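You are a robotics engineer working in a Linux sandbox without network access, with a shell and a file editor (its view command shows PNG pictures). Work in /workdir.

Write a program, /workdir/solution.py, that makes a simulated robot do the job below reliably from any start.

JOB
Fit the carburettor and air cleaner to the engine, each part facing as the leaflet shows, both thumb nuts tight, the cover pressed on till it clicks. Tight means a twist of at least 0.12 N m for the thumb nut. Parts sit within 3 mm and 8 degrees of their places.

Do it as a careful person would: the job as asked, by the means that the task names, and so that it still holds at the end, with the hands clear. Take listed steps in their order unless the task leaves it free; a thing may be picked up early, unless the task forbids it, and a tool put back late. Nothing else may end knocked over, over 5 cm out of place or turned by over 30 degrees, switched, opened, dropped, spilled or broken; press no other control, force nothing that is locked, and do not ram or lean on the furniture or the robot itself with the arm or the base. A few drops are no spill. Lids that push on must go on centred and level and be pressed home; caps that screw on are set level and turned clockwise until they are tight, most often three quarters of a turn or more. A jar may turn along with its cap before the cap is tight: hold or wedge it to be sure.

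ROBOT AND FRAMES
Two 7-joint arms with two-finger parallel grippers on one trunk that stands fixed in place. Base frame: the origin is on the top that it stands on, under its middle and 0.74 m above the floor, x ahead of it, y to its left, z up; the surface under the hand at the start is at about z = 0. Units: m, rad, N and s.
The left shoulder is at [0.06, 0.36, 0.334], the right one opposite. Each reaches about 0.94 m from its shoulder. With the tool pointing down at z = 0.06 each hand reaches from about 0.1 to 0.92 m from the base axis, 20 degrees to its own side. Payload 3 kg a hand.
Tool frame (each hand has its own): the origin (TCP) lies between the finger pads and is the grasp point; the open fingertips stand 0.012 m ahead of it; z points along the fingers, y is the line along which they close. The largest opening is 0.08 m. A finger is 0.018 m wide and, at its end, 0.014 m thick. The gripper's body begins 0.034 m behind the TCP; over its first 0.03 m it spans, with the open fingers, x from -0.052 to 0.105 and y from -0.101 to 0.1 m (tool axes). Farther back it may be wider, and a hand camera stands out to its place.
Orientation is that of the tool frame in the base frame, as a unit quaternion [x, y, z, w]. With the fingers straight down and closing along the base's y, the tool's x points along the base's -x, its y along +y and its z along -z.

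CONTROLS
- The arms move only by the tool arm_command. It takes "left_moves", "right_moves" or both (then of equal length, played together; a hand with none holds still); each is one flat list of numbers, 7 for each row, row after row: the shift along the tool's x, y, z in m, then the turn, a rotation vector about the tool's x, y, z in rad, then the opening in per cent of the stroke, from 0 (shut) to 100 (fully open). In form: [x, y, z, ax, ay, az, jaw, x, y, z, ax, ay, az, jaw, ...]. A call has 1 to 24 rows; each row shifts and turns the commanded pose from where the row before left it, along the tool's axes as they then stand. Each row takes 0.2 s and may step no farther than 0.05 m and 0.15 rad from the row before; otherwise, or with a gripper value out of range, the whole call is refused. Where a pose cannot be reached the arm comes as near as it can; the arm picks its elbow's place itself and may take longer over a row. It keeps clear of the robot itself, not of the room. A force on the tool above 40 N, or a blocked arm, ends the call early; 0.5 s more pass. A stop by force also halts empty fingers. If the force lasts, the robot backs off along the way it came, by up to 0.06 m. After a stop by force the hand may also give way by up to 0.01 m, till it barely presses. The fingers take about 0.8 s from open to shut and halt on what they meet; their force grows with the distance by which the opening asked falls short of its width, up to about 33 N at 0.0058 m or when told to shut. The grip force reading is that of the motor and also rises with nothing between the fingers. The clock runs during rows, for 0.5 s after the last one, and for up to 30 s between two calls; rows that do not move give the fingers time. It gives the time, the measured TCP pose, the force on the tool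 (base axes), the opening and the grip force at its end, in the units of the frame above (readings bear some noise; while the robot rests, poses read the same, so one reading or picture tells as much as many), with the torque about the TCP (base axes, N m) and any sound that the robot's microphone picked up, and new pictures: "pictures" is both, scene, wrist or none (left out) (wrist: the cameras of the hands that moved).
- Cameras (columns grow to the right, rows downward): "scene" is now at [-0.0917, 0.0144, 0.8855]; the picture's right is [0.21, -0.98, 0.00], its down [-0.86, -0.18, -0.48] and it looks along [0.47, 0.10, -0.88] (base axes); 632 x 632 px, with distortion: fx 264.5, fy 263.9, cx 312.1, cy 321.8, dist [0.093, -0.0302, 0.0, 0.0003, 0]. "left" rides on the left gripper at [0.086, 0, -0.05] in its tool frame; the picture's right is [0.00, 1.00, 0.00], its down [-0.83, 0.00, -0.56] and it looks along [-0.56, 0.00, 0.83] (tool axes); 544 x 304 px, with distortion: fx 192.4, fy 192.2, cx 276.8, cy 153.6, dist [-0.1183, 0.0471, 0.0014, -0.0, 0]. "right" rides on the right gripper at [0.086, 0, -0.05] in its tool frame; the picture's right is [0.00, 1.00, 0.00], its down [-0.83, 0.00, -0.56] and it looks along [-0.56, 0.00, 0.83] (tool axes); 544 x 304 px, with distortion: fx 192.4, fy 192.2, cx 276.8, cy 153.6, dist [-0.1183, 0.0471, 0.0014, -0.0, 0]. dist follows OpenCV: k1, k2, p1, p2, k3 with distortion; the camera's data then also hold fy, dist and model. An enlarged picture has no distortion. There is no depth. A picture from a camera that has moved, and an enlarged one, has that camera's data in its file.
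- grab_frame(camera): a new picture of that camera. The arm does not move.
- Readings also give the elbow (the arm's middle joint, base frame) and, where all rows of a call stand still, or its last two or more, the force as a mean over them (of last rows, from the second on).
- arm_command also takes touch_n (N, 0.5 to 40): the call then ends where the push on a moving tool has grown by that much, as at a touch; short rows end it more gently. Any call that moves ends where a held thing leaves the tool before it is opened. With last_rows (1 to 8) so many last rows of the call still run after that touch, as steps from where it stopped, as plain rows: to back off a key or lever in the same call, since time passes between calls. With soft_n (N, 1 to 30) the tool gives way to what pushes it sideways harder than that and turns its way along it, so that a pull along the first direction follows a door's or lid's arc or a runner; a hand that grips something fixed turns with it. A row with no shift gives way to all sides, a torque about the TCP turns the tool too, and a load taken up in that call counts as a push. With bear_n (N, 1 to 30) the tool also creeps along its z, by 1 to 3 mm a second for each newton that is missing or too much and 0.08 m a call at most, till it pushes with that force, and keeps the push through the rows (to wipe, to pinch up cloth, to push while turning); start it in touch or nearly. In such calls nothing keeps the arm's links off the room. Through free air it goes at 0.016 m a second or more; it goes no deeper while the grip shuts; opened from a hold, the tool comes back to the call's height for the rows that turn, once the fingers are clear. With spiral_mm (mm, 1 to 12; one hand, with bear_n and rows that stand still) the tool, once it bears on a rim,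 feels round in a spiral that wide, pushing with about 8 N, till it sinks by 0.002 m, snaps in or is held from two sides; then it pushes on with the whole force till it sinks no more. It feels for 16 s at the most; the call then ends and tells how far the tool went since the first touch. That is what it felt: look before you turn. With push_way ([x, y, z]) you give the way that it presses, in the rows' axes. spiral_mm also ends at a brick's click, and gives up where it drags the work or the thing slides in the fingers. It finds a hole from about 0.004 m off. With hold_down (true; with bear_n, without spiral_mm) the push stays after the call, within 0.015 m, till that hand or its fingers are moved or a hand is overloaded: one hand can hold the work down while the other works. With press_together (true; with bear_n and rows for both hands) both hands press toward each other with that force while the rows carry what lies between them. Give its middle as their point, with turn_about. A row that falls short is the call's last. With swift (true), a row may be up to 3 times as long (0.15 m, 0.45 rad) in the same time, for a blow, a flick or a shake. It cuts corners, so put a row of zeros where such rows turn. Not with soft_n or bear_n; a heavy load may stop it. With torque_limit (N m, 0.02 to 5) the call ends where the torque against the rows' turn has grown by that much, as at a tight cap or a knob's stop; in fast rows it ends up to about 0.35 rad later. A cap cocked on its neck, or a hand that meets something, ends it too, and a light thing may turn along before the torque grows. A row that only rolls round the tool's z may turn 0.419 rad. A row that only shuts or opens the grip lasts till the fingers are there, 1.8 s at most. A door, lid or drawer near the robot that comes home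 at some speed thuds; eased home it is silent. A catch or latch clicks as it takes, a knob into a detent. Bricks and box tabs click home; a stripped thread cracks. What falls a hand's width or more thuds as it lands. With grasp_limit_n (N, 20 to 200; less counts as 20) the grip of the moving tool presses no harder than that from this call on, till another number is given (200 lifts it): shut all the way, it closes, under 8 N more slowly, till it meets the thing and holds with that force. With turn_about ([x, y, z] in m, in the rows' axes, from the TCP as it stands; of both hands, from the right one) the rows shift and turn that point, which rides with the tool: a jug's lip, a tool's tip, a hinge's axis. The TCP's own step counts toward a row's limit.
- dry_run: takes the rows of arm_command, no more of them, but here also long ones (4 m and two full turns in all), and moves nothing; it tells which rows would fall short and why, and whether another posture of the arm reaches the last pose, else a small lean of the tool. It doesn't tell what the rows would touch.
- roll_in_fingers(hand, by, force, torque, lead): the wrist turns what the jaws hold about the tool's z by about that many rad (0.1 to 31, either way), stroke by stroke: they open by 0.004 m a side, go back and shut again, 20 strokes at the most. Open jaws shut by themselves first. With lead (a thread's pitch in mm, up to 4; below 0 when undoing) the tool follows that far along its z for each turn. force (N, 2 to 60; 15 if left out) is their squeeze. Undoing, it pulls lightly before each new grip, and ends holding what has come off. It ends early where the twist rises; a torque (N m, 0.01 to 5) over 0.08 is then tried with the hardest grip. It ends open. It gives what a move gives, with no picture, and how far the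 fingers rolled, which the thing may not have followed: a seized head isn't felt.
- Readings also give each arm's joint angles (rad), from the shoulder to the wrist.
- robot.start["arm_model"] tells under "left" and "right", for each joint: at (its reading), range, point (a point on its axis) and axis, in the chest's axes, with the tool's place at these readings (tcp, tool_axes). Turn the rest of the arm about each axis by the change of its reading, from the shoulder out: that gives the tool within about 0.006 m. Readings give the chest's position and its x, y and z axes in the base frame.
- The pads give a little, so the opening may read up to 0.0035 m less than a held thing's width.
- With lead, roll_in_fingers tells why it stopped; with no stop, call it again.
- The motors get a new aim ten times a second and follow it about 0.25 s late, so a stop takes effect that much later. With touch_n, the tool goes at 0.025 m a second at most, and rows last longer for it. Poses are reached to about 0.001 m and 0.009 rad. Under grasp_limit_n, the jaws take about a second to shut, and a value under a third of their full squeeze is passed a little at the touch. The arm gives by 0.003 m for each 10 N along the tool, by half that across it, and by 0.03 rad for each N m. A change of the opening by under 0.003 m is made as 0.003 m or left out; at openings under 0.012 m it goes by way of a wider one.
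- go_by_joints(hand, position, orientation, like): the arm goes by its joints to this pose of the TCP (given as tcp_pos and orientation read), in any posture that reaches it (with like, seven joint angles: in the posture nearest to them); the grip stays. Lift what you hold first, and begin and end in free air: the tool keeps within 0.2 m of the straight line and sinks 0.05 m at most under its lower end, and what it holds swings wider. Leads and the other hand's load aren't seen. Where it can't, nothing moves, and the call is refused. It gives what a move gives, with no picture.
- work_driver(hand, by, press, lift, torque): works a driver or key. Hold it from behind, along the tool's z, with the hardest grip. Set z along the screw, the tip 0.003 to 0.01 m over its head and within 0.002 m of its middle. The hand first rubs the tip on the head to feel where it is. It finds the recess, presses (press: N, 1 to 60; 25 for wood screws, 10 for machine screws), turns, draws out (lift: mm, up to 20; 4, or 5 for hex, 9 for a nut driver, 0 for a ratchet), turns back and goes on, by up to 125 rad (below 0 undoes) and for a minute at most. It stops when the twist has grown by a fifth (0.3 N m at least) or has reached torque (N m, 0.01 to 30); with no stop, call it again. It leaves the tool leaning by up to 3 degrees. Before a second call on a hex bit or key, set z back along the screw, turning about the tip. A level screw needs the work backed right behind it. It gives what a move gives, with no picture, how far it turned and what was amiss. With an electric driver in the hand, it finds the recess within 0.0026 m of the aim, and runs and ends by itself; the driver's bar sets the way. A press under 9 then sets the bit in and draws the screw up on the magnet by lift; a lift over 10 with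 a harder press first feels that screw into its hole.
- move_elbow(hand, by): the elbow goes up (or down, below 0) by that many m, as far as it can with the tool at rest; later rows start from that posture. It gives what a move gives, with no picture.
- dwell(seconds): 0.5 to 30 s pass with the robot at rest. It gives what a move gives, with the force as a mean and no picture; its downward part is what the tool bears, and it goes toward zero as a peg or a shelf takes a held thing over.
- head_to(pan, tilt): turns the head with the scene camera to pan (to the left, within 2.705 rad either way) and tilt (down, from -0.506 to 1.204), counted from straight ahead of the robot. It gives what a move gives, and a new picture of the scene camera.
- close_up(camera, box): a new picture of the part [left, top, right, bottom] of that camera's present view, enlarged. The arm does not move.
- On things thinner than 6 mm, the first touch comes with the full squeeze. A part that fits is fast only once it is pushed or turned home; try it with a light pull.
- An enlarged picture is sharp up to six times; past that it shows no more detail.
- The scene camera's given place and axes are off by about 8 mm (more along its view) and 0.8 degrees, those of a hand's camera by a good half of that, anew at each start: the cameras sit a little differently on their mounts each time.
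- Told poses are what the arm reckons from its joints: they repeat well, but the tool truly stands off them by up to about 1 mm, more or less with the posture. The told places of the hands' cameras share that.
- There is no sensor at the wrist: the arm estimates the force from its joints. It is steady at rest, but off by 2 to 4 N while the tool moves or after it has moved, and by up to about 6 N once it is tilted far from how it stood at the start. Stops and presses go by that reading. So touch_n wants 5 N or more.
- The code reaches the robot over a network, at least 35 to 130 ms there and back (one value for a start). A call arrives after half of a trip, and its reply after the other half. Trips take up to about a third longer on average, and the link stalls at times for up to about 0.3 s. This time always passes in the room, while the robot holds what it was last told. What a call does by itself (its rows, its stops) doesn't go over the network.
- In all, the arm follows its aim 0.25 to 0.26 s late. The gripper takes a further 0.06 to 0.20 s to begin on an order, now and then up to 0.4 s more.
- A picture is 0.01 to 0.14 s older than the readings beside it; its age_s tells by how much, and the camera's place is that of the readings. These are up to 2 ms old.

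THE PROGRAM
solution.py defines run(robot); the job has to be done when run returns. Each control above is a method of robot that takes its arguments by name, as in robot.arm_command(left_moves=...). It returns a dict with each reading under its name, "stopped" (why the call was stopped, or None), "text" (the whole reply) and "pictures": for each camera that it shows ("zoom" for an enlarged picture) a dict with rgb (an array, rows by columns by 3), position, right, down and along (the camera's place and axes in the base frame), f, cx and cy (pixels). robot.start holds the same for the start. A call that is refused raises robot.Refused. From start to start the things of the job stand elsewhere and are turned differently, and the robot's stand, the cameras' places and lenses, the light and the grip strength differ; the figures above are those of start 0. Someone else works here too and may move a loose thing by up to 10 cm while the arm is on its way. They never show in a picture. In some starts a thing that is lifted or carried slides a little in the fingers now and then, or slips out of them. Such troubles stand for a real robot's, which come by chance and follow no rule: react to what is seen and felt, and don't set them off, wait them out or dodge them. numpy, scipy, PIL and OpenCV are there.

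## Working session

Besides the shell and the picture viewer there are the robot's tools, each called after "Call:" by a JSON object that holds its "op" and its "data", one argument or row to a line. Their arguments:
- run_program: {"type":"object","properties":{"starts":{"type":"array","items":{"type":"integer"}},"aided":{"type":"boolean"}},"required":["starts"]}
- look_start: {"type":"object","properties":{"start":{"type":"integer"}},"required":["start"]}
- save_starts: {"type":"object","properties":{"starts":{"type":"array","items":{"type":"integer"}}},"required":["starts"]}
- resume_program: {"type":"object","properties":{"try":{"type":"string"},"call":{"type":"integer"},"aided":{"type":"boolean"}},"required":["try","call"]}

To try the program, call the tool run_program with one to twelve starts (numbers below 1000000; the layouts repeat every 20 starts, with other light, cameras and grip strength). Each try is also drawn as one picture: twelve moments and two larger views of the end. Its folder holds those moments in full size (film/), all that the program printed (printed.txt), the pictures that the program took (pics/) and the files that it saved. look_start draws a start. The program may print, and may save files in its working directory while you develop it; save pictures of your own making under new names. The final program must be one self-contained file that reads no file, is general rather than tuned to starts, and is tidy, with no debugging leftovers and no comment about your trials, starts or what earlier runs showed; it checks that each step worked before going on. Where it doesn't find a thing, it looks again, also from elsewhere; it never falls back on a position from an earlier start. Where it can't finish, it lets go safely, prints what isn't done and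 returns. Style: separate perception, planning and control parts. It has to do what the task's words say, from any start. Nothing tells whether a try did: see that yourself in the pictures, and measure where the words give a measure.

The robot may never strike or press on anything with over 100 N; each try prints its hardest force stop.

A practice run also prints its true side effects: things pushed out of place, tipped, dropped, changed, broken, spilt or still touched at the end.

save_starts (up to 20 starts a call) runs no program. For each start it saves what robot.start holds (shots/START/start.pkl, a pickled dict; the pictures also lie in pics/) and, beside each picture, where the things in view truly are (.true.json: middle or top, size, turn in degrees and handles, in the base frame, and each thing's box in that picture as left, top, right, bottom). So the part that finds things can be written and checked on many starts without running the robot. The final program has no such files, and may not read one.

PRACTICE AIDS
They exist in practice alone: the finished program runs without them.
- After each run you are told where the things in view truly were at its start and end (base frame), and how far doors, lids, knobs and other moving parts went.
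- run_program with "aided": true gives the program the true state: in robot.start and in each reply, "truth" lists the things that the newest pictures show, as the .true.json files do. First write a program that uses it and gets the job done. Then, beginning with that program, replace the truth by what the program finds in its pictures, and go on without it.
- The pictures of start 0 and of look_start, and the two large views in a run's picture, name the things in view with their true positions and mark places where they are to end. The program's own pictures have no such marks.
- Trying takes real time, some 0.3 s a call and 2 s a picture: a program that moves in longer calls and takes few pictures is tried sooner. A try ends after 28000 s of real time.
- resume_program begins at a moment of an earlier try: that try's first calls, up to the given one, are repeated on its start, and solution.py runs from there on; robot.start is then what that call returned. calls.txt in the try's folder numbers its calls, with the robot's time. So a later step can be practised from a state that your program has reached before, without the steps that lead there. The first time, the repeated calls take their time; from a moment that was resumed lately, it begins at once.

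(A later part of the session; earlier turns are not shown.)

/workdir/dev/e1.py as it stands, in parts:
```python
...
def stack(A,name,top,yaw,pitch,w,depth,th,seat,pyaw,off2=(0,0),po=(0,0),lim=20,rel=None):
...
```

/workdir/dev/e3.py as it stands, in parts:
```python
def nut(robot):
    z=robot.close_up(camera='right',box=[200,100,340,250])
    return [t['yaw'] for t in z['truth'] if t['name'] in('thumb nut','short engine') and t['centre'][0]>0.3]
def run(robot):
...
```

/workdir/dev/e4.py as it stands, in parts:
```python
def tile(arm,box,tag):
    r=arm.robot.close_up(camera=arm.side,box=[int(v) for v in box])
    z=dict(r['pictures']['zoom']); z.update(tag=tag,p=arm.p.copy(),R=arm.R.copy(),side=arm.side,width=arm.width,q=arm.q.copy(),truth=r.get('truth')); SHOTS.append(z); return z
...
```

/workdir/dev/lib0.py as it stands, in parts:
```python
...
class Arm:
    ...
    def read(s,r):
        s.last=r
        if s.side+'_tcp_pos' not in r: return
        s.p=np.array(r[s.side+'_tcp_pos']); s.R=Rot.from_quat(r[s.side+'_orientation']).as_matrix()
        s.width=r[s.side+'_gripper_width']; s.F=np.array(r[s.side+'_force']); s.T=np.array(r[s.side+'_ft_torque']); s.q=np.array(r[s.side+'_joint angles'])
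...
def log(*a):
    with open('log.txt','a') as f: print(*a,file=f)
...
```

View /workdir/pics/a.png

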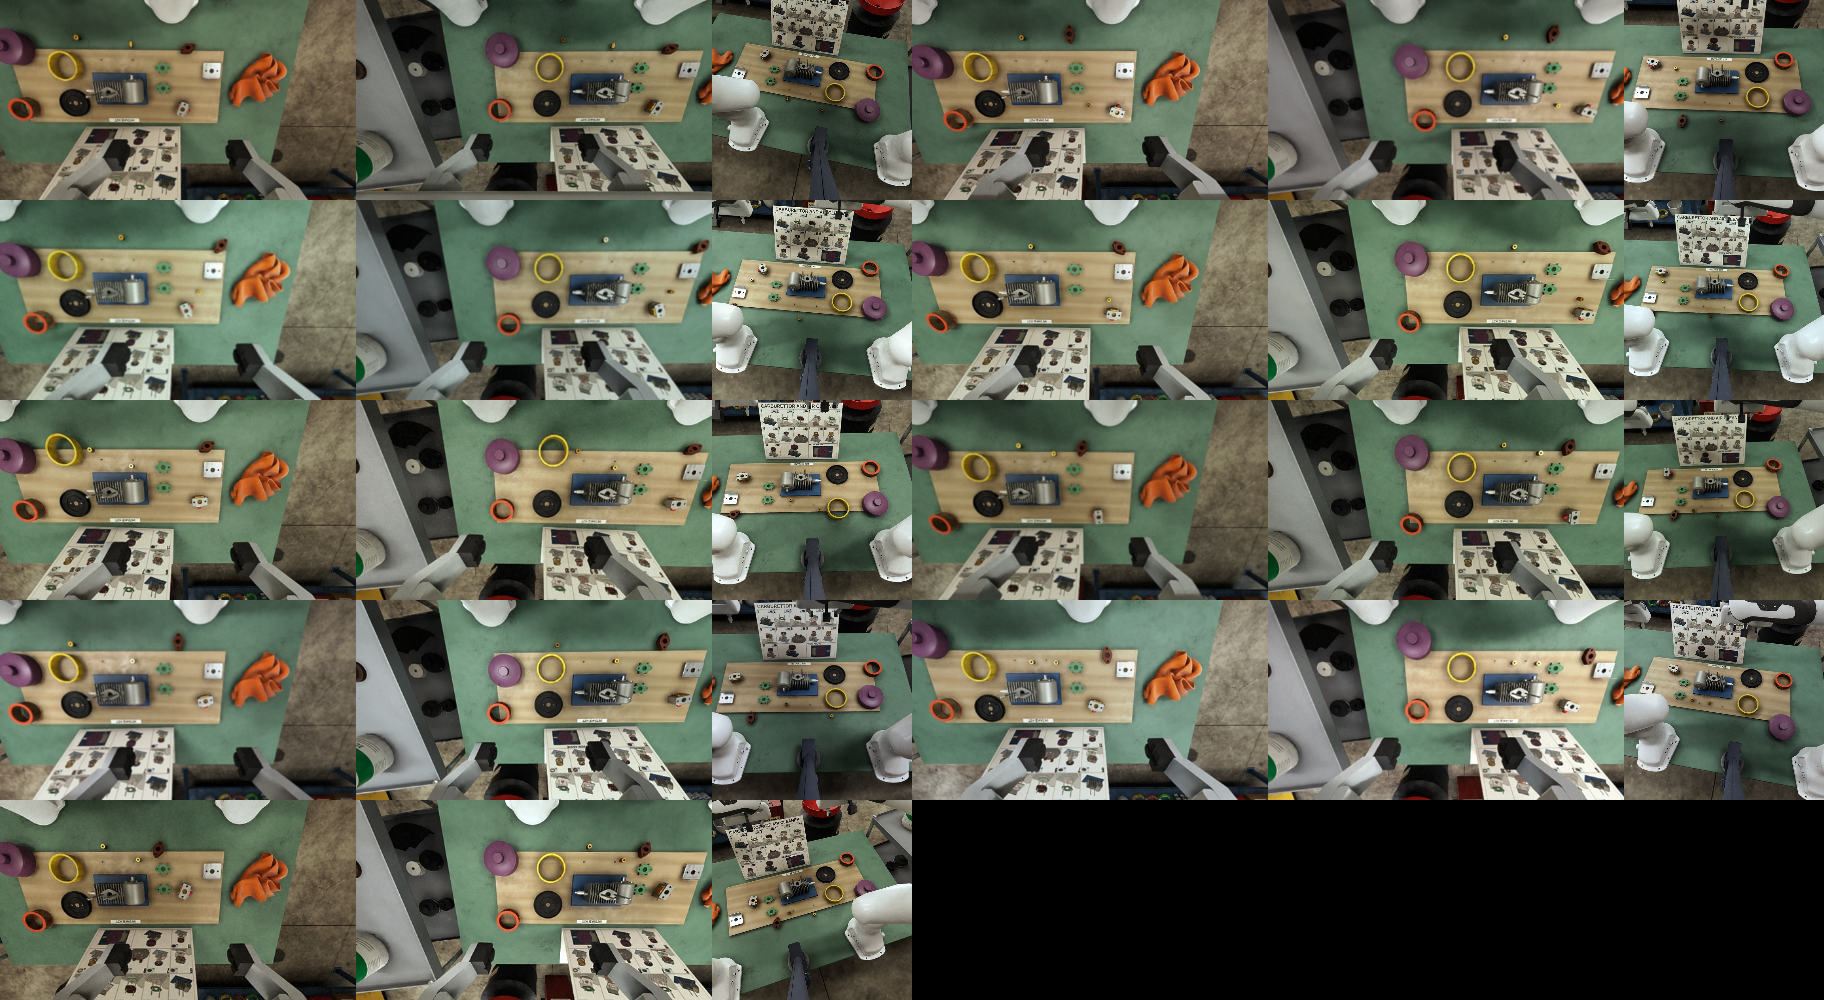

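```bash
cd /workdir && python3 - <<'E'
import pickle,cv2,numpy as np
rows=[]
for n in (20,21,22,23,25,26,28,29,30):
    S=pickle.load(open(f'runs/015_start{n}/shots.pkl','rb'))
    row=[]
    for name,k in(('gasket',0),('insul',0),('baffle',0),('carb',0),('base',0),('nut',0),('nut',1),('element',0),('sleeve',0),('cover',0),('engine',0)):
        c=[z for z in S if z['tag'].startswith('near') and name in z['tag']]
        if len(c)<=k: row.append(np.zeros((150,160,3),'u1'));continue
        im=c[k]['rgb']; 
        if name=='engine': im=im[70:230,170:340]
        else: im=im[:,109:435]
        row.append(cv2.resize(im,(160,150),interpolation=cv2.INTER_AREA))
    rows.append(np.hstack(row))
cv2.imwrite('pics/a.png',np.vstack(rows)[...,::-1])
E
```

```text
(no output)
```

View /workdir/pics/a.png

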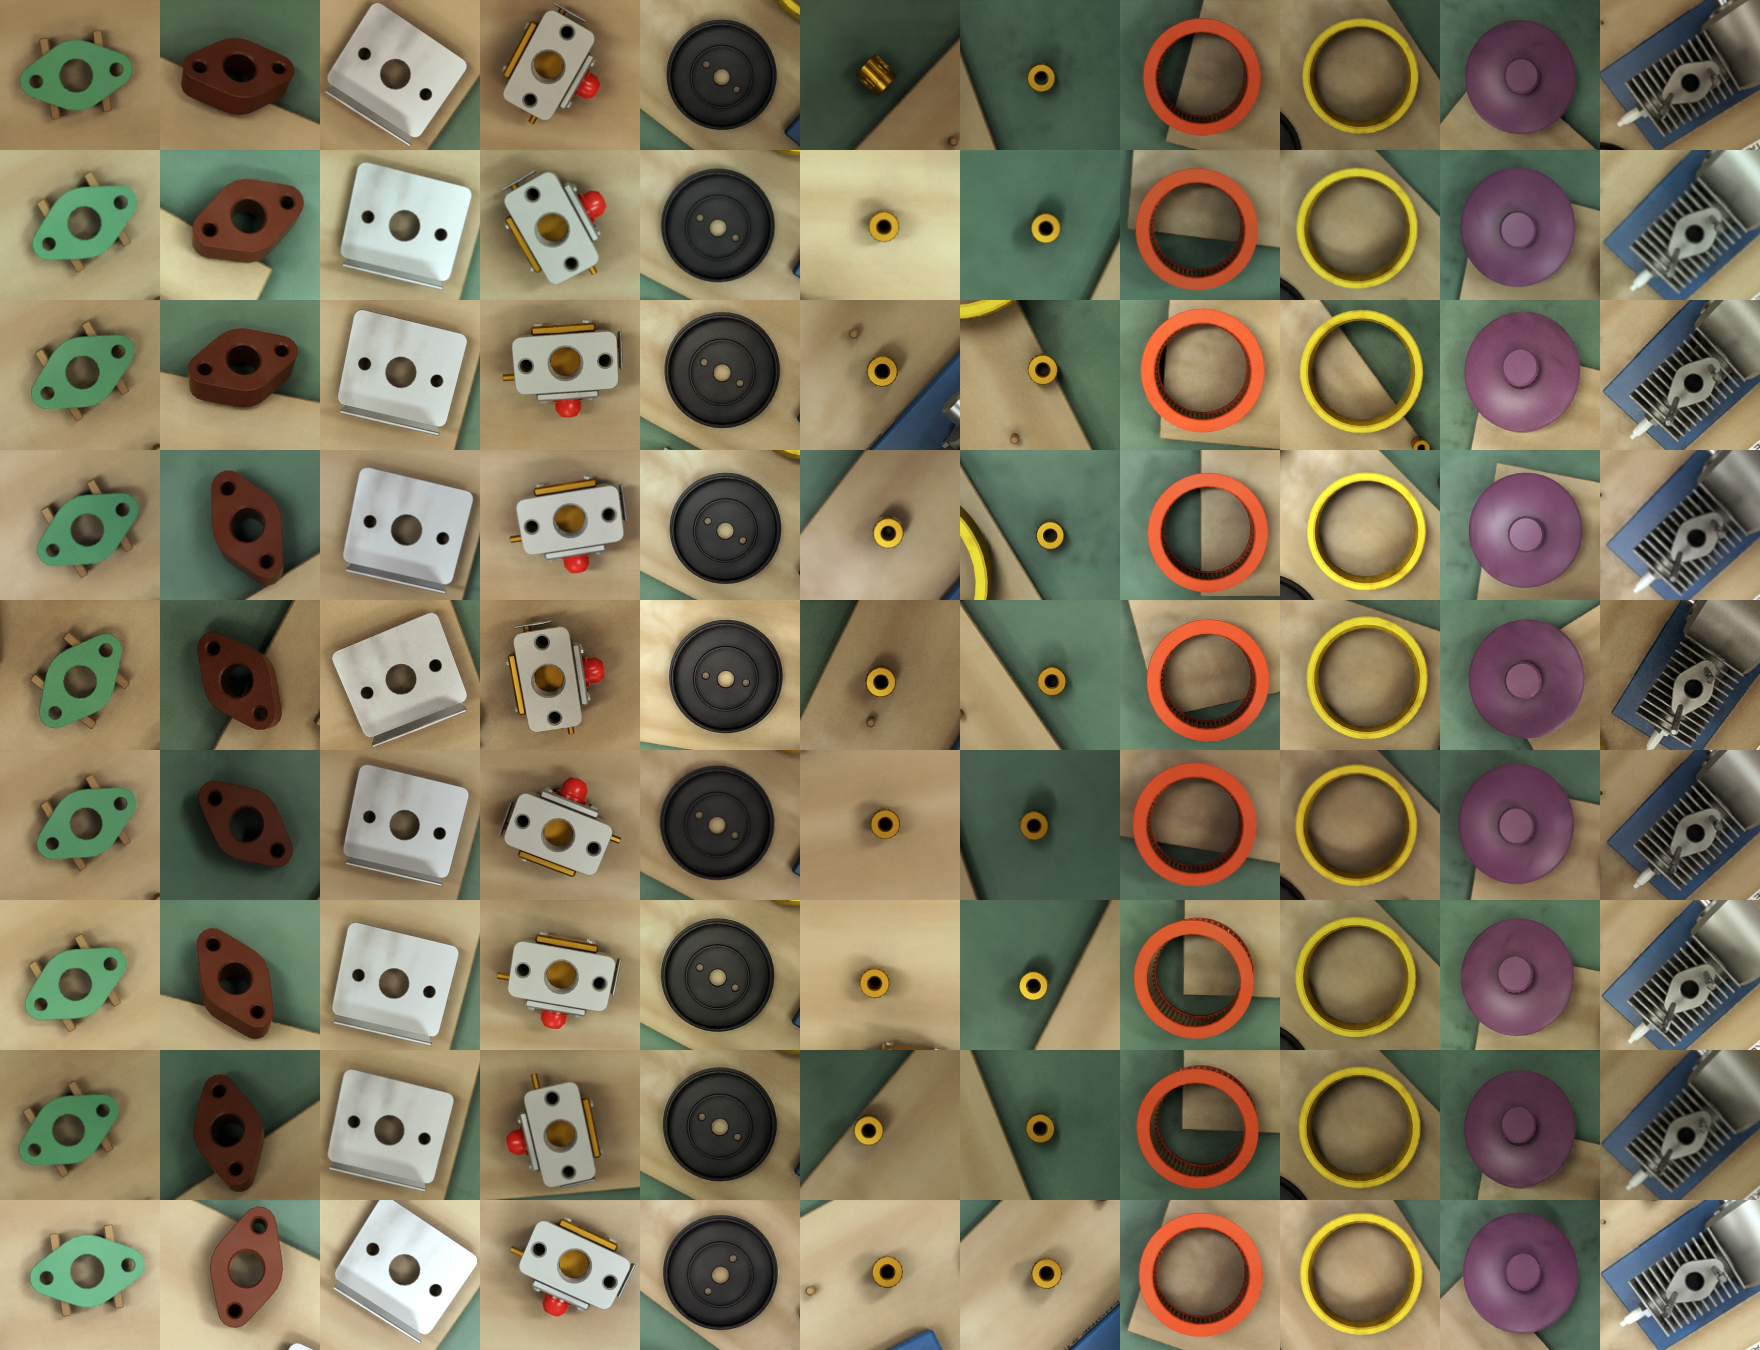

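```bash
mkdir -p /workdir/src && cd /workdir && cat > src/a_geometry.py <<'E'
"""Fit a carburettor and an air cleaner to a small engine.

The sections are: geometry, the catalogue of the kit, perception, planning,
control, and the job that ties them together. Poses are 4 x 4 matrices in
metres; the catalogue's dimensions are written in millimetres.
"""
import itertools
from dataclasses import dataclass, field

import cv2
import numpy as np
from numpy.lib.stride_tricks import sliding_window_view
from scipy.spatial.transform import Rotation

MM = 1e-3
DEG = np.pi / 180


# =============================================================================
# Geometry
# =============================================================================

def frame(position=(0, 0, 0), rotation=None):
    pose = np.eye(4)
    pose[:3, 3] = position
    if rotation is not None:
        pose[:3, :3] = rotation
    return pose


def shift(x=0.0, y=0.0, z=0.0):
    return frame((x, y, z))


def turn(x=0.0, y=0.0, z=0.0):
    """The turn by the rotation vector (x, y, z)."""
    return frame(rotation=cv2.Rodrigues(np.array([x, y, z], float))[0])


def inverse(pose):
    return np.linalg.inv(pose)


def apply(pose, points):
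    """Points (..., n, 3) carried by one pose or by a stack of poses."""
    return points @ np.swapaxes(pose[..., :3, :3], -1, -2) + pose[..., None, :3, 3]


def nudged(pose, step):
    """The pose shifted by step[:3] and turned about its own origin by step[3:]."""
    return frame(pose[:3, 3] + step[:3], turn(*step[3:])[:3, :3] @ pose[:3, :3])


def step_between(start, end):
    """The step that nudges one pose into another."""
    twist = Rotation.from_matrix(end[:3, :3] @ start[:3, :3].T).as_rotvec()
    return np.r_[end[:3, 3] - start[:3, 3], twist]


def is_near(first, second, distance, angle):
    step = step_between(first, second)
    return np.linalg.norm(step[:3]) < distance and np.linalg.norm(step[3:]) < angle


def tilt(pose):
    return np.arccos(np.clip(pose[..., 2, 2], -1, 1))


def heading(pose):
    return np.arctan2(pose[1, 0], pose[0, 0])


def pointing_down(yaw=0.0, pitch=0.0):
    """A tool with its fingers down and its camera toward -x, then pitched and yawed."""
    return turn(z=yaw) @ turn(y=np.pi + pitch)


def prism(low, high, radius, half=(0, 0), at=(0, 0), taper=0.0, wall=1e3):
    """An upright solid: a rectangle grown by a radius, which may taper along x or be hollow."""
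    return [*(np.array([low, high, radius, *half, *at, wall]) * MM), taper]


def block(xs, ys, zs, radius=1.0):
    half = (np.ptp(xs) / 2 - radius, np.ptp(ys) / 2 - radius)
    return prism(*zs, radius, half, (np.mean(xs), np.mean(ys)))


def clearance(solids, points):
    """Signed distance of each point from the nearest of the solids."""
    nearest = np.full(points.shape[:-1], np.inf)
    for low, high, radius, half_x, half_y, at_x, at_y, wall, taper in solids:
        x, y = np.abs(points[..., 0] - at_x), np.abs(points[..., 1] - at_y)
        core = np.clip(x - y * taper / np.sqrt(1 - taper ** 2), 0, half_x)
        across = np.hypot(x - core, np.maximum(y - half_y, 0)) - radius + taper * core
        across = np.maximum(across, -across - wall)
        along = np.maximum(low - points[..., 2], points[..., 2] - high)
        outside = np.hypot(np.maximum(across, 0), np.maximum(along, 0))
        nearest = np.minimum(nearest, outside + np.minimum(np.maximum(across, along), 0))
    return nearest


def curve(corners, spacing=2.0, closed=True):
    """Evenly spaced points along a polygon, as rows of position and tangent."""
    corners = np.array(corners, float)
    if closed:
        corners = np.vstack([corners, corners[:1]])
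    run = np.r_[0, np.cumsum(np.linalg.norm(np.diff(corners, axis=0), axis=1))]
    count = max(int(run[-1] / spacing), 16 if closed else 4)
    marks = (np.arange(count) + 0.5) * run[-1] / count
    behind, here, ahead = (np.column_stack([np.interp(marks + lead, run, c) for c in corners.T])
                           for lead in (-0.2, 0, 0.2))
    tangent = ahead - behind
    return np.c_[here * MM, tangent / np.linalg.norm(tangent, axis=1, keepdims=True)]


def outline(z, discs, spacing=2.0):
    """The curve round a set of discs (x, y, radius) at one height."""
    angle = np.linspace(0, 2 * np.pi, 120, endpoint=False)
    normal = np.c_[np.cos(angle), np.sin(angle)]
    discs = np.array(discs, float)
    outermost = discs[np.argmax(normal @ discs[:, :2].T + discs[:, 2], axis=1)]
    return curve(np.c_[outermost[:, :2] + outermost[:, 2:] * normal, np.full(120, z)], spacing)


def circle(z, radius, x=0.0, spacing=2.0):
    return outline(z, [(x, 0, radius)], spacing)


def line(start, end):
    return curve([start, end], closed=False)
E
cat > src/b_catalogue.py <<'E'


# =============================================================================
# Catalogue: the kit, the bench and the hand
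# =============================================================================

STUD_X = 22.0               # the studs stand this far either side of the bore
STUD_HEIGHT = 71.5          # above the flange
FLANGE_Z = 0.098            # height of the engine's flange, m
BOARD_Z = 0.010             # height of the kit board's top, m
THREAD_PITCH = 1.0 * MM


@dataclass
class Grip:
    """Where the pads meet a part, in the part's frame."""
    point: tuple            # midway between the pads, mm
    angle: float            # of the closing line about the part's z, degrees
    width: float            # mm
    margin: float = 7.0     # gap on each side while the fingers come down, mm
    cost: float = 0.0


@dataclass
class Shape:
    """A part in its own frame: origin under its middle, z up, x along the studs."""
    name: str
    colour: str
    height: float
    edges: list             # crisp curves
    solids: list
    core: np.ndarray        # points whose image shows the part's colour
    shafts: list = field(default_factory=list)      # upright cylinders: x, radius, low, high
    fold: int = 0           # symmetry about z; 0 for a round part
    grips: list = field(default_factory=list)
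    rests: tuple = ()       # the other ways up in which it can lie
    two_sided: bool = False
    squeeze: float = 200.0  # limit of the grip force, N

    def __post_init__(self):
        self.edges = np.vstack(self.edges)
        self.height *= MM
        self.middle = np.array([0, 0, self.height / 2])
        self.radius = np.hypot(*self.edges[:, :2].T).max()


def lozenge(z, inset=0.0):
    return outline(z, [(0, 0, 19 - inset), (STUD_X, 0, 9 - inset), (-STUD_X, 0, 9 - inset)])


def lozenge_solid(low, high):
    return prism(low, high, 19, (STUD_X, 0), taper=10 / STUD_X)


def plate(z, xs, ys, radius):
    return outline(z, [(x - np.sign(x) * radius, y - np.sign(y) * radius, radius)
                       for x in xs for y in ys])


def holes(z, bore, stud):
    return [circle(z, bore), circle(z, stud, STUD_X), circle(z, stud, -STUD_X)]


def ring_of_points(z, radius):
    return circle(z, radius, spacing=1e3)[:, :3]


ON_SIDE, ON_OTHER_SIDE, UPSIDE_DOWN = turn(x=np.pi / 2), turn(x=-np.pi / 2), turn(x=np.pi)
STUD_EDGES = [circle(STUD_HEIGHT - 1.3, 3, x) for x in (STUD_X, -STUD_X)]
STUD_SOLIDS = [prism(0, STUD_HEIGHT - 1.3, 3, at=(x, 0)) for x in (STUD_X, -STUD_X)]

FLANGE = Shape(
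    'engine', 'steel', 0, fold=2,
    edges=[lozenge(0, 0.15), circle(-0.6, 8.8), *STUD_EDGES],
    shafts=[(x, 3, 4, STUD_HEIGHT - 3) for x in (STUD_X, -STUD_X)],
    solids=[lozenge_solid(-10, -1), *STUD_SOLIDS], core=ring_of_points(0, 14))

GASKET = Shape(
    'gasket', 'mint', 1.5, fold=2, two_sided=True, squeeze=20,
    edges=[lozenge(1.5), *holes(1.5, 9, 3.5)],
    solids=[lozenge_solid(0, 1.5)], core=ring_of_points(1.5, 14))

INSULATOR = Shape(
    'insulator block', 'brown', 16, fold=2, two_sided=True,
    edges=[lozenge(15.7), lozenge(0.3), *holes(16, 9.6, 4.1), *holes(0, 9.6, 4.1)],
    shafts=[], solids=[lozenge_solid(0, 16)], core=ring_of_points(8, 14))

BAFFLE = Shape(
    'baffle plate', 'steel', 1.5, fold=1,
    edges=[plate(1.5, (-34, 34), (-29.5, 27), 5), *holes(1.5, 9, 3.5),
           curve([(-28.5, 27.5, 2), (-28.5, 27.5, 24), (28.5, 27.5, 24), (28.5, 27.5, 2)], closed=False)],
    solids=[block((-34, 34), (-29.5, 27), (0, 1.5), 5), block((-28.5, 28.5), (26.5, 29), (0, 23.5))],
    core=ring_of_points(1.5, 15))

CARBURETTOR = Shape(
    'carburettor', 'steel', 34, fold=1,
    edges=[plate(34, (-28.9, 28.9), (-15.9, 15.9), 5.4), *holes(34, 9.6, 4.2)],
    solids=[block((-29, 29), (-16, 16), (0, 34), 5.4), block((-19, 19), (-21, 19.5), (4, 30)),
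            prism(9, 25, 8, at=(0, -26)), block((-38, 34), (-10, 10), (4, 22))],
    core=ring_of_points(34, 13))

BASE = Shape(
    'filter base', 'black', 14, fold=2,
    edges=[*holes(4, 9, 3.5), circle(8, 33, spacing=4), circle(8, 35.5, spacing=4),
           circle(14, 55, spacing=5), circle(14, 57.6, spacing=5), circle(2, 61, spacing=5)],
    solids=[prism(0, 4, 60.5), prism(0, 8.3, 35.5, wall=2.5), prism(0, 14, 57.6, wall=2.6)],
    core=ring_of_points(4, 45))

NUT = Shape(
    'thumb nut', 'brass', 17, rests=(ON_SIDE,),
    edges=[circle(16.7, 7.9, spacing=1.3), circle(17, 4.1), circle(0.3, 7.9, spacing=1.3), circle(0, 4.1)],
    shafts=[(0, 8, 1, 16)], solids=[prism(0, 17, 7.9)], core=ring_of_points(8.5, 5.5))

ELEMENT = Shape(
    'pleated element', 'orange', 32, two_sided=True, squeeze=20,
    edges=[circle(z, radius, spacing=4) for z in (0, 32) for radius in (36, 46)],
    solids=[prism(0, 32, 46, wall=10)], core=ring_of_points(32, 41))

SLEEVE = Shape(
    'pre-filter sleeve', 'yellow', 30, two_sided=True, squeeze=20,
    edges=[circle(z, radius, spacing=4) for z in (0.5, 29.5) for radius in (47, 53.5)],
    solids=[prism(0, 30, 53.5, wall=6.5)], core=ring_of_points(28, 50))

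COVER = Shape(
    'filter cover', 'purple', 56,
    edges=[circle(0, 61, spacing=4), circle(36.5, 61, spacing=4), circle(56, 18), circle(42, 18)],
    shafts=[(0, 61, 2, 34), (0, 18, 43, 55)],
    solids=[prism(0, 36.5, 61), prism(0, 41, 40), prism(0, 56, 18)], core=ring_of_points(38, 35))

# Typical colours of everything on the bench, as red, green and blue.
PALETTE = {
    'wood': (175, 148, 105), 'mat': (75, 108, 85), 'blue': (50, 80, 120), 'mint': (85, 155, 105),
    'brown': (90, 38, 25), 'steel': (185, 185, 178), 'black': (35, 35, 35), 'brass': (185, 135, 35),
    'orange': (225, 85, 45), 'yellow': (215, 190, 45), 'purple': (112, 62, 98), 'red': (205, 25, 25),
}

# The hand, in its tool frame.
CAMERA_MOUNT = frame((0.0862, 0, -0.0505), (turn(y=-34.16 * DEG) @ turn(z=np.pi / 2))[:3, :3])
FINGERTIP = 0.012
STROKE = 0.08


def finger_solids(opening):
    inner = opening / MM / 2
    steps = ((14, (-6, 12)), (20, (-16, -6)), (26, (-34, -16)))
    return [block((-9, 9), (side * inner, side * (inner + thick)), zs)
            for side in (1, -1) for thick, zs in steps]
E
cat > src/c_perception.py <<'E'


# =============================================================================
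# Perception
# =============================================================================

class View:
    """An undistorted picture of a hand camera, with the hand's state when it was taken."""

    def __init__(self, picture, tool, opening, mount):
        self.rgb = picture['rgb']
        self.focal, self.centre = picture['f'], np.array([picture['cx'], picture['cy']])
        self.size = np.array(self.rgb.shape[1::-1])
        self.tool, self.opening, self.mount = tool, opening, mount
        self.tone = cv2.GaussianBlur(np.log(self.rgb.astype(np.float32) + 25), (0, 0), 0.9)
        self.shares = None

    @property
    def camera(self):
        return self.tool @ self.mount

    def project(self, points):
        """Pixels of points that are given in the camera's frame."""
        return points[..., :2] / np.maximum(points[..., 2:], 0.01) * self.focal + self.centre

    def pixels(self, points):
        return self.project(apply(inverse(self.camera), np.atleast_2d(points)))

    def inside(self, pixels, border=2):
        return np.all((pixels > border) & (pixels < self.size - 1 - border), axis=-1)

    def pixel_size(self, point):
        return apply(inverse(self.camera), np.atleast_2d(point))[0, 2] / self.focal

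    def colour_share(self, colour):
        """For each pixel, how surely it has this colour of the palette rather than another."""
        if self.shares is None:
            self.shares = colour_shares(self.tone)
        return self.shares[colour]


def sample(image, pixels):
    pixels = np.asarray(pixels, np.float32)
    flat = pixels.reshape(len(pixels), -1, 2)
    values = cv2.remap(image, flat, None, cv2.INTER_LINEAR, borderMode=cv2.BORDER_REPLICATE)
    return values.reshape(pixels.shape[:-1] + image.shape[2:])


def colour_shares(tone):
    """Softly sorts the pixels into the palette, by hue far more than by brightness."""
    axes = np.array([[12, -12, 0], [4.5, 4.5, -9], [0.9, 0.9, 0.9]], np.float32).T
    palette = np.log(np.array(list(PALETTE.values()), np.float32) + 25) @ axes
    score = (tone.reshape(-1, 3) @ axes) @ palette.T - 0.5 * (palette ** 2).sum(1)
    score = np.exp(np.maximum(score - score.max(1, keepdims=True), -30))
    score /= score.sum(1, keepdims=True)
    return {name: score[:, k].reshape(tone.shape[:2]).copy() for k, name in enumerate(PALETTE)}


RAY_STEPS = np.array([2, 6, 1.2, 3, 4.5, 8, 10, 13, 16, 20, 24, 28, 33, 38, 44, 50, 57, 65]) * MM


def visible_edges(shape, pose, view, thorough=True):
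    """The shape's edges and the limbs of its shafts, as far as the camera can see them."""
    eye = (inverse(pose) @ view.camera)[:3, 3]
    edges = [shape.edges]
    for x, radius, low, high in np.reshape(shape.shafts, (-1, 4)) * MM:
        spread = np.arccos(min(radius / np.hypot(eye[0] - x, eye[1]), 1))
        heights = np.arange(low, high, 2 * MM)
        for angle in np.arctan2(eye[1], eye[0] - x) + np.array([spread, -spread]):
            limb = np.tile([x + radius * np.cos(angle), radius * np.sin(angle), 0, 0, 0, 1],
                           (len(heights), 1))
            limb[:, 2] = heights
            edges.append(limb)
    edges = np.vstack(edges)
    sight = eye - edges[:, :3]
    sight /= np.linalg.norm(sight, axis=1, keepdims=True)
    rays = edges[:, None, :3] + sight[:, None] * RAY_STEPS[:None if thorough else 2, None]
    seen = clearance(shape.solids, rays).min(1) > -0.25 * MM
    seen &= np.abs((sight * edges[:, 3:]).sum(1)) < 0.96
    if thorough:
        in_tool = apply(inverse(view.tool) @ pose, edges[:, :3])
        rays = in_tool[:, None] + (view.mount[:3, 3] - in_tool)[:, None] * np.linspace(0, 0.9, 40)[:, None]
        seen &= clearance(finger_solids(view.opening), rays).min(1) > 0.7 * MM
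    return edges[seen]


def project_edges(view, relative, edges):
    """Pixels and image normals of edges, for a pose relative to the camera."""
    pixels = view.project(apply(relative, edges[:, :3]))
    along = view.project(apply(relative, edges[:, :3] + 0.1 * MM * edges[:, 3:])) - pixels
    along /= np.linalg.norm(along, axis=1, keepdims=True) + 1e-12
    return pixels, along[:, ::-1] * [1, -1]


def nearest_edges(view, pixels, normals, reach):
    """How far along each normal the picture has a clear edge, and whether it has one."""
    offsets = np.arange(-np.ceil(reach) - 2, np.ceil(reach) + 2.1, 0.5)
    spots = pixels[:, None] + offsets[:, None] * normals[:, None]
    sideways = normals[:, None, ::-1] * [1.5, -1.5]
    profile = sum(sample(view.tone, spots + k * sideways) for k in (-1, 0, 1)) / 3
    slope = np.linalg.norm(profile[:, 3:] - profile[:, :-3], axis=2) / 1.5
    before, here, after = slope[:, :-2], slope[:, 1:-1], slope[:, 2:]
    offsets = offsets[1:-4] + 0.75
    peak = (here >= before) & (here > after) & (here > 0.022)
    merit = peak * here / (here + 0.08) * np.exp(-0.5 * (offsets / (0.6 * reach)) ** 2)
    best = (np.arange(len(pixels)), merit.argmax(1))
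    bend = np.minimum(before[best] - 2 * here[best] + after[best], -1e-9)
    offset = offsets[best[1]] + np.clip(0.25 * (before[best] - after[best]) / bend, -0.25, 0.25)
    return offset, peak[best] & view.inside(pixels + offset[:, None] * normals)


def fit_edges(shape, views, place, spread, reaches):
    """Fits a shape to the edges in some views.

    place(x) gives the shape's pose and each view's mount for the unknowns x, which are
    expected within spread of zero. Returns x and, for each view, the share of the
    edges that it bears out.
    """
    def relatives(x):
        pose, mounts = place(x)
        return [inverse(view.tool @ mount) @ pose for view, mount in zip(views, mounts)]

    x = np.zeros(len(spread))
    edges = [visible_edges(shape, place(x)[0], view) for view in views]
    support = np.zeros(len(views))
    for reach in reaches:
        poses = relatives(x)
        varied = [relatives(x + 1e-5 * unit) for unit in np.eye(len(x))]
        rows, errors = [], []
        for k, view in enumerate(views):
            if len(edges[k]) < 8:
                continue
            pixel = max(apply(poses[k], edges[k][:, :3])[:, 2].mean() / view.focal, 0.05 * MM)
            pixels, normals = project_edges(view, poses[k], edges[k])
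            offset, found = nearest_edges(view, pixels, normals, max(reach / pixel, 1.5))
            moved = view.project(apply(np.array([v[k] for v in varied]), edges[k][:, :3])) - pixels
            grain = max(1.0, 0.35 * MM / pixel)
            rows.append((moved * normals).sum(2).T[found] * 1e5 / grain)
            errors.append(offset[found] / grain)
            counted = max(view.inside(pixels).sum(), 0.6 * len(pixels))
            support[k] = (found & (np.abs(offset) < 1.3 * grain)).sum() / counted
        if not rows:
            break
        rows, errors = np.vstack(rows), np.concatenate(errors)
        step = np.zeros(len(x))
        for width in np.geomspace(max(reach / (0.5 * MM), 1.0), 0.7, 4):
            weight = 1 / (1 + ((errors - rows @ step) / width) ** 2)
            normal = (rows.T * weight) @ rows + np.diag(1 / spread ** 2)
            step = np.linalg.solve(normal, (rows.T * weight) @ errors - x / spread ** 2)
        x = x + step
    return x, support


@dataclass
class Sighting:
    pose: np.ndarray
    support: float          # share of the edges that the last view bears out
    colour: float           # share of the part's surface that has its colour

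    @property
    def merit(self):
        return self.support + 0.3 * self.colour


FREE = np.array([5 * MM, 5 * MM, 5 * MM, 0.15, 0.15, 0.15])
LEVEL = np.array([5 * MM, 5 * MM, 2 * MM, 1e-4, 1e-4, 0.15])
REACHES = np.array([2.5, 2, 1.4, 1, 0.7, 0.7]) * MM


def refine(shape, views, pose, spread=FREE, reaches=REACHES):
    """The pose near a guess that fits the views best."""
    centred = pose @ frame(shape.middle)
    spread = spread if shape.fold else spread * [1, 1, 1, 1, 1, 1]
    mounts = [view.mount for view in views]

    def place(x):
        return nudged(centred, x) @ frame(-shape.middle), mounts

    x, support = fit_edges(shape, views, place, spread, reaches)
    pose = place(x)[0]
    colour = sample(views[-1].colour_share(shape.colour), views[-1].pixels(apply(pose, shape.core)))
    return Sighting(pose, support[-1], float(colour.mean()))


def match(shape, view, guesses, slack, spread=FREE, tries=3):
    """Slides each guess over the picture by up to slack, and refines the likeliest ones."""
    pixel = view.pixel_size(apply(guesses[0], shape.middle[None]))
    scale = min(1.0, pixel / (min(1.1 * MM, shape.radius / 14)))
    span = int(np.ceil(slack / pixel * scale))
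    small = cv2.resize(view.tone, None, fx=scale, fy=scale, interpolation=cv2.INTER_AREA)
    across, down = (cv2.Sobel(small, cv2.CV_32F, k, 1 - k, scale=0.125) for k in (1, 0))
    bearing = np.dstack([(across ** 2 - down ** 2).sum(2), 2 * (across * down).sum(2)])
    bearing /= (across ** 2 + down ** 2).sum(2)[..., None] + 0.06 ** 2
    bearing = np.pad(cv2.GaussianBlur(bearing, (0, 0), 0.8), [(span, span), (span, span), (0, 0)])
    windows = sliding_window_view(bearing, (2 * span + 1, 2 * span + 1), (0, 1))
    camera, ranked = view.camera, []
    for guess in guesses:
        edges = visible_edges(shape, guess, view, thorough=False)[::2]
        relative = inverse(camera) @ guess
        pixels, normals = project_edges(view, relative, edges)
        shown = view.inside(pixels, 1 / scale)
        if shown.sum() < 8:
            continue
        u, v = np.round((pixels[shown] + 0.5) * scale - 0.5).astype(int).T
        nx, ny = normals[shown].T
        wanted = np.c_[nx ** 2 - ny ** 2, 2 * nx * ny].astype(np.float32)
        score = np.tensordot(wanted, windows[v, u], 2) / np.sqrt(len(edges))
        row, column = np.unravel_index(score.argmax(), score.shape)
        slide = camera[:3, :2] @ (np.array([column, row]) - span) * pixel / scale
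        ranked.append((score.max(), frame(slide) @ guess))
    ranked.sort(key=lambda entry: -entry[0])
    found = [refine(shape, [view], pose, spread) for _, pose in ranked[:tries]]
    return max(found, key=lambda sighting: sighting.merit, default=None)


def colour_spots(view, colour, radius, height, count):
    """Points at a height where the view shows a patch of the colour, the clearest first."""
    camera, cell = view.camera, max(radius / 8, 1.5 * MM)
    corners = np.array([[0, 0], [1, 0], [0, 1], [1, 1]]) * view.size
    rays = np.c_[(corners - view.centre) / view.focal, np.ones(4)] @ camera[:3, :3].T
    ground = camera[:2, 3] + rays[:, :2] * (camera[2, 3] - height) / np.maximum(-rays[:, 2:], 0.3)
    low, high = np.maximum(ground.min(0), BENCH[0]), np.minimum(ground.max(0), BENCH[1])
    if np.any(high - low < 2 * cell):
        return []
    grid = np.stack(np.meshgrid(*map(np.arange, low, high, (cell, cell)), [height], indexing='ij'), -1)[:, :, 0]
    pixels = view.pixels(grid)
    patch = sample(view.colour_share(colour), pixels) * view.inside(pixels).astype(np.float32)
    size = radius / cell
    offsets = np.arange(-int(1.7 * size), int(1.7 * size) + 1)
    distance = np.hypot(*np.meshgrid(offsets, offsets))
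    disc, rim = distance <= size, (distance > 1.2 * size) & (distance <= 1.7 * size)
    response = cv2.filter2D(patch, -1, disc / disc.sum() - rim / rim.sum(), borderType=cv2.BORDER_CONSTANT)
    peaks = (response == cv2.dilate(response, disc.astype(np.uint8))) & (response > 0.06)
    order = np.argsort(-response[peaks])[:count]
    return list(zip(response[peaks][order], grid[peaks][order]))


BENCH = np.array([[0.08, -0.8], [0.62, 0.8]])
E
cat > dev/off.py <<'E'
import pickle,sys,time,glob
exec(''.join(open(f'/workdir/src/{n}.py').read() for n in('a_geometry','b_catalogue','c_perception')))
np.set_printoptions(precision=2,suppress=True,linewidth=170)
SH={'intake gasket':GASKET,'insulator block':INSULATOR,'baffle plate':BAFFLE,'new carburettor':CARBURETTOR,'filter base':BASE,'thumb nut':NUT,'pleated element':ELEMENT,'pre-filter sleeve':SLEEVE,'filter cover':COVER,'short engine':FLANGE}
def mk(z,mount=None): return View(z,frame(z['p'],z['R']),z['width'],CAMERA_MOUNT if mount is None else mount)
def overlay(view,shape,pose,up=2):
    im=cv2.resize(view.rgb,None,fx=up,fy=up,interpolation=cv2.INTER_CUBIC)
    e=visible_edges(shape,pose,view); px,n=project_edges(view,inverse(view.camera)@pose,e)
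    pixel=view.pixel_size(pose[:3,3]); off,f=nearest_edges(view,px,n,max(0.7e-3/pixel,1.5)); g=max(1,.35e-3/pixel)
    for p,o,k in zip(px,off,f): cv2.circle(im,tuple(np.round(((p+.5)*up-.5)*16).astype(int)),20,(0,255,255) if k and abs(o)<1.3*g else (255,0,255),-1,cv2.LINE_AA,4)
    return im,(px+.5)*up
def crop(im,px,size=300,pad=0.12):
    lo,hi=px.min(0),px.max(0); c=(lo+hi)/2; h=max(hi-lo)*(.5+pad); s=size/2/h
    return cv2.warpAffine(im,np.array([[s,0,size/2-s*c[0]],[0,s,size/2-s*c[1]]]),(size,size),flags=cv2.INTER_AREA)
def sheet(ims,cols,name='pics/a.png'):
    ims=list(ims)
    while len(ims)%cols: ims.append(ims[0]*0)
    cv2.imwrite('/workdir/'+name,np.vstack([np.hstack(ims[k:k+cols]) for k in range(0,len(ims),cols)])[...,::-1])
def label(im,t):
    im=im.copy(); cv2.putText(im,t,(3,13),0,0.45,(0,0,0),3); cv2.putText(im,t,(3,13),0,0.45,(255,255,255),1); return im
E
cat > dev/t1.py <<'E'
exec(open('/workdir/dev/off.py').read())
print(CAMERA_MOUNT.round(4))
ims=[]
for n in (21,26,20):
    S=pickle.load(open(f'runs/015_start{n}/shots.pkl','rb'))
    done=set()
    for z in S:
        if not z['tag'].startswith('near'): continue
        name=z['tag'][5:]; sh=SH[name]
        if name in done: continue
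        done.add(name)
        v=mk(z); c=v.camera
        ts=[t for t in z['truth'] if t['name']==name]
        t=min(ts,key=lambda t:np.linalg.norm(v.pixels(t['centre'])-v.size/2))
        ctr=np.array(t['centre']) if sh is not FLANGE else np.array([.375,t['centre'][1]-.005,.098])
        if sh is BAFFLE: ctr[2]=.02
        t0=time.time()
        yaws=[0] if sh.fold==0 and sh is not NUT else np.arange(0,360/max(sh.fold,1),10)*DEG
        tl=[np.eye(4)]+([turn(a*np.cos(b),a*np.sin(b)) for a in(.25,.5) for b in np.arange(8)*np.pi/4] if sh is INSULATOR else [])
        G=[frame(ctr)@T@turn(z=y)@r@frame(-sh.middle) for y in yaws for T in tl for r in (np.eye(4),)+sh.rests]
        s=match(sh,v,G,0.016); dt=time.time()-t0
        print(n,name,len(G),'t %.2f sup %.2f col %.2f'%(dt,s.support,s.colour),(apply(s.pose,sh.middle[None])[0]-ctr)*1000,'tilt %.1f'%(tilt(s.pose)/DEG),t['tilt'],'yaw %.1f'%(heading(s.pose)/DEG),t['yaw'])
        ims.append(label(crop(*overlay(v,sh,s.pose),size=300),name))
sheet(ims[:20]+ims[-10:-6],6)
E
python3 dev/t1.py
```

```text
[[ 0.   -0.83 -0.56  0.09]
 [ 1.    0.    0.    0.  ]
 [ 0.   -0.56  0.83 -0.05]
 [ 0.    0.    0.    1.  ]]
21 insulator block 306 t 0.15 sup 0.93 col 0.99 [-4.29  0.98  8.16] tilt 15.0 15 yaw 136.8 -43.0
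21 baffle plate 36 t 0.06 sup 1.00 col 0.99 [-2.76  1.55  7.81] tilt 2.9 0 yaw -90.6 -90.0
21 thumb nut 72 t 0.07 sup 1.00 col 0.57 [-2.54  1.54  3.13] tilt 1.7 0 yaw -100.0 5.0
21 new carburettor 36 t 0.05 sup 0.95 col 0.99 [-4.16 -5.53 10.52] tilt 3.6 0 yaw 22.8 -156.0
21 intake gasket 18 t 0.05 sup 0.98 col 0.92 [-2.3   2.71  7.04] tilt 1.8 0 yaw 89.5 -90.0
21 short engine 18 t 0.06 sup 0.85 col 0.96 [-2.19  3.51 11.68] tilt 0.3 0 yaw 90.1 -90.0
21 filter cover 1 t 0.04 sup 0.98 col 0.83 [ 0.47 -3.48 -1.98] tilt 0.4 0 yaw -0.7 -143.0
21 pleated element 1 t 0.03 sup 0.94 col 0.85 [ 0.52 -2.71  0.02] tilt 0.3 0 yaw -1.8 -96.0
21 filter base 18 t 0.07 sup 0.92 col 0.97 [ 1.08 -2.61 -0.93] tilt 0.8 0 yaw 90.2 -90.0
21 pre-filter sleeve 1 t 0.03 sup 0.97 col 0.97 [ 2.32 -2.35 -1.45] tilt 0.3 0 yaw -2.8 -90.0
26 baffle plate 36 t 0.05 sup 1.00 col 0.99 [-2.32  1.43 -4.15] tilt 0.7 0 yaw -89.9 -90.0
26 new carburettor 36 t 0.05 sup 1.00 col 0.99 [ 1.41 -2.93 -1.62] tilt 2.8 0 yaw 72.8 -107.0
26 thumb nut 72 t 0.06 sup 1.00 col 0.91 [-1.25  2.6  -3.83] tilt 2.5 0 yaw 90.0 10.0
26 intake gasket 18 t 0.04 sup 0.99 col 0.68 [-0.7   3.43 -3.99] tilt 2.2 0 yaw 90.1 -90.0
26 insulator block 306 t 0.13 sup 0.93 col 1.00 [-0.58  5.44 -5.1 ] tilt 12.3 0 yaw -2.2 176.0
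26 short engine 18 t 0.05 sup 0.95 col 0.82 [-0.71  3.8  -1.8 ] tilt 0.1 0 yaw 90.4 -90.0
26 filter cover 1 t 0.03 sup 0.77 col 0.99 [-1.7  -5.46  0.26] tilt 3.1 0 yaw 0.5 -19.0
26 pleated element 1 t 0.03 sup 0.95 col 1.00 [-2.04 -4.9   1.7 ] tilt 0.5 0 yaw 0.2 12.0
26 filter base 18 t 0.06 sup 0.93 col 0.99 [-0.2  -5.21  0.94] tilt 0.6 0 yaw 90.2 -90.0
26 pre-filter sleeve 1 t 0.03 sup 0.98 col 0.82 [ 1.53 -4.51  0.42] tilt 0.2 0 yaw 3.0 -90.0
20 baffle plate 36 t 0.05 sup 1.00 col 0.99 [ 0.28 -4.36 -0.23] tilt 1.3 0 yaw -90.5 -90.0
20 insulator block 306 t 0.13 sup 0.92 col 1.00 [-1.5  -3.03 -0.14] tilt 29.8 30 yaw 112.7 113.0
20 new carburettor 36 t 0.05 sup 0.99 col 0.94 [-8.53 -8.43  2.13] tilt 1.9 0 yaw -22.4 158.0
20 intake gasket 18 t 0.04 sup 0.99 col 0.67 [-3.41 -2.56  0.88] tilt 6.1 0 yaw 89.3 -90.0
20 thumb nut 72 t 0.06 sup 0.97 col 0.94 [-4.42  0.37  2.34] tilt 87.7 90 yaw -91.2 -90.0
20 short engine 18 t 0.05 sup 0.93 col 0.58 [-4.03 -0.49  2.33] tilt 0.8 0 yaw 89.4 -90.0
20 pleated element 1 t 0.03 sup 0.99 col 0.99 [ -0.21   0.23 -10.95] tilt 0.3 0 yaw 1.6 -144.0
20 filter cover 1 t 0.03 sup 0.56 col 0.85 [-0.86  1.36 -2.8 ] tilt 2.8 7 yaw -0.1 141.0
20 filter base 18 t 0.06 sup 0.81 col 0.99 [-1.74 -1.39 -5.04] tilt 0.7 0 yaw 89.4 -90.0
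20 pre-filter sleeve 1 t 0.03 sup 0.48 col 0.50 [0.46 2.05 3.53] tilt 2.0 0 yaw 0.4 -90.0
```

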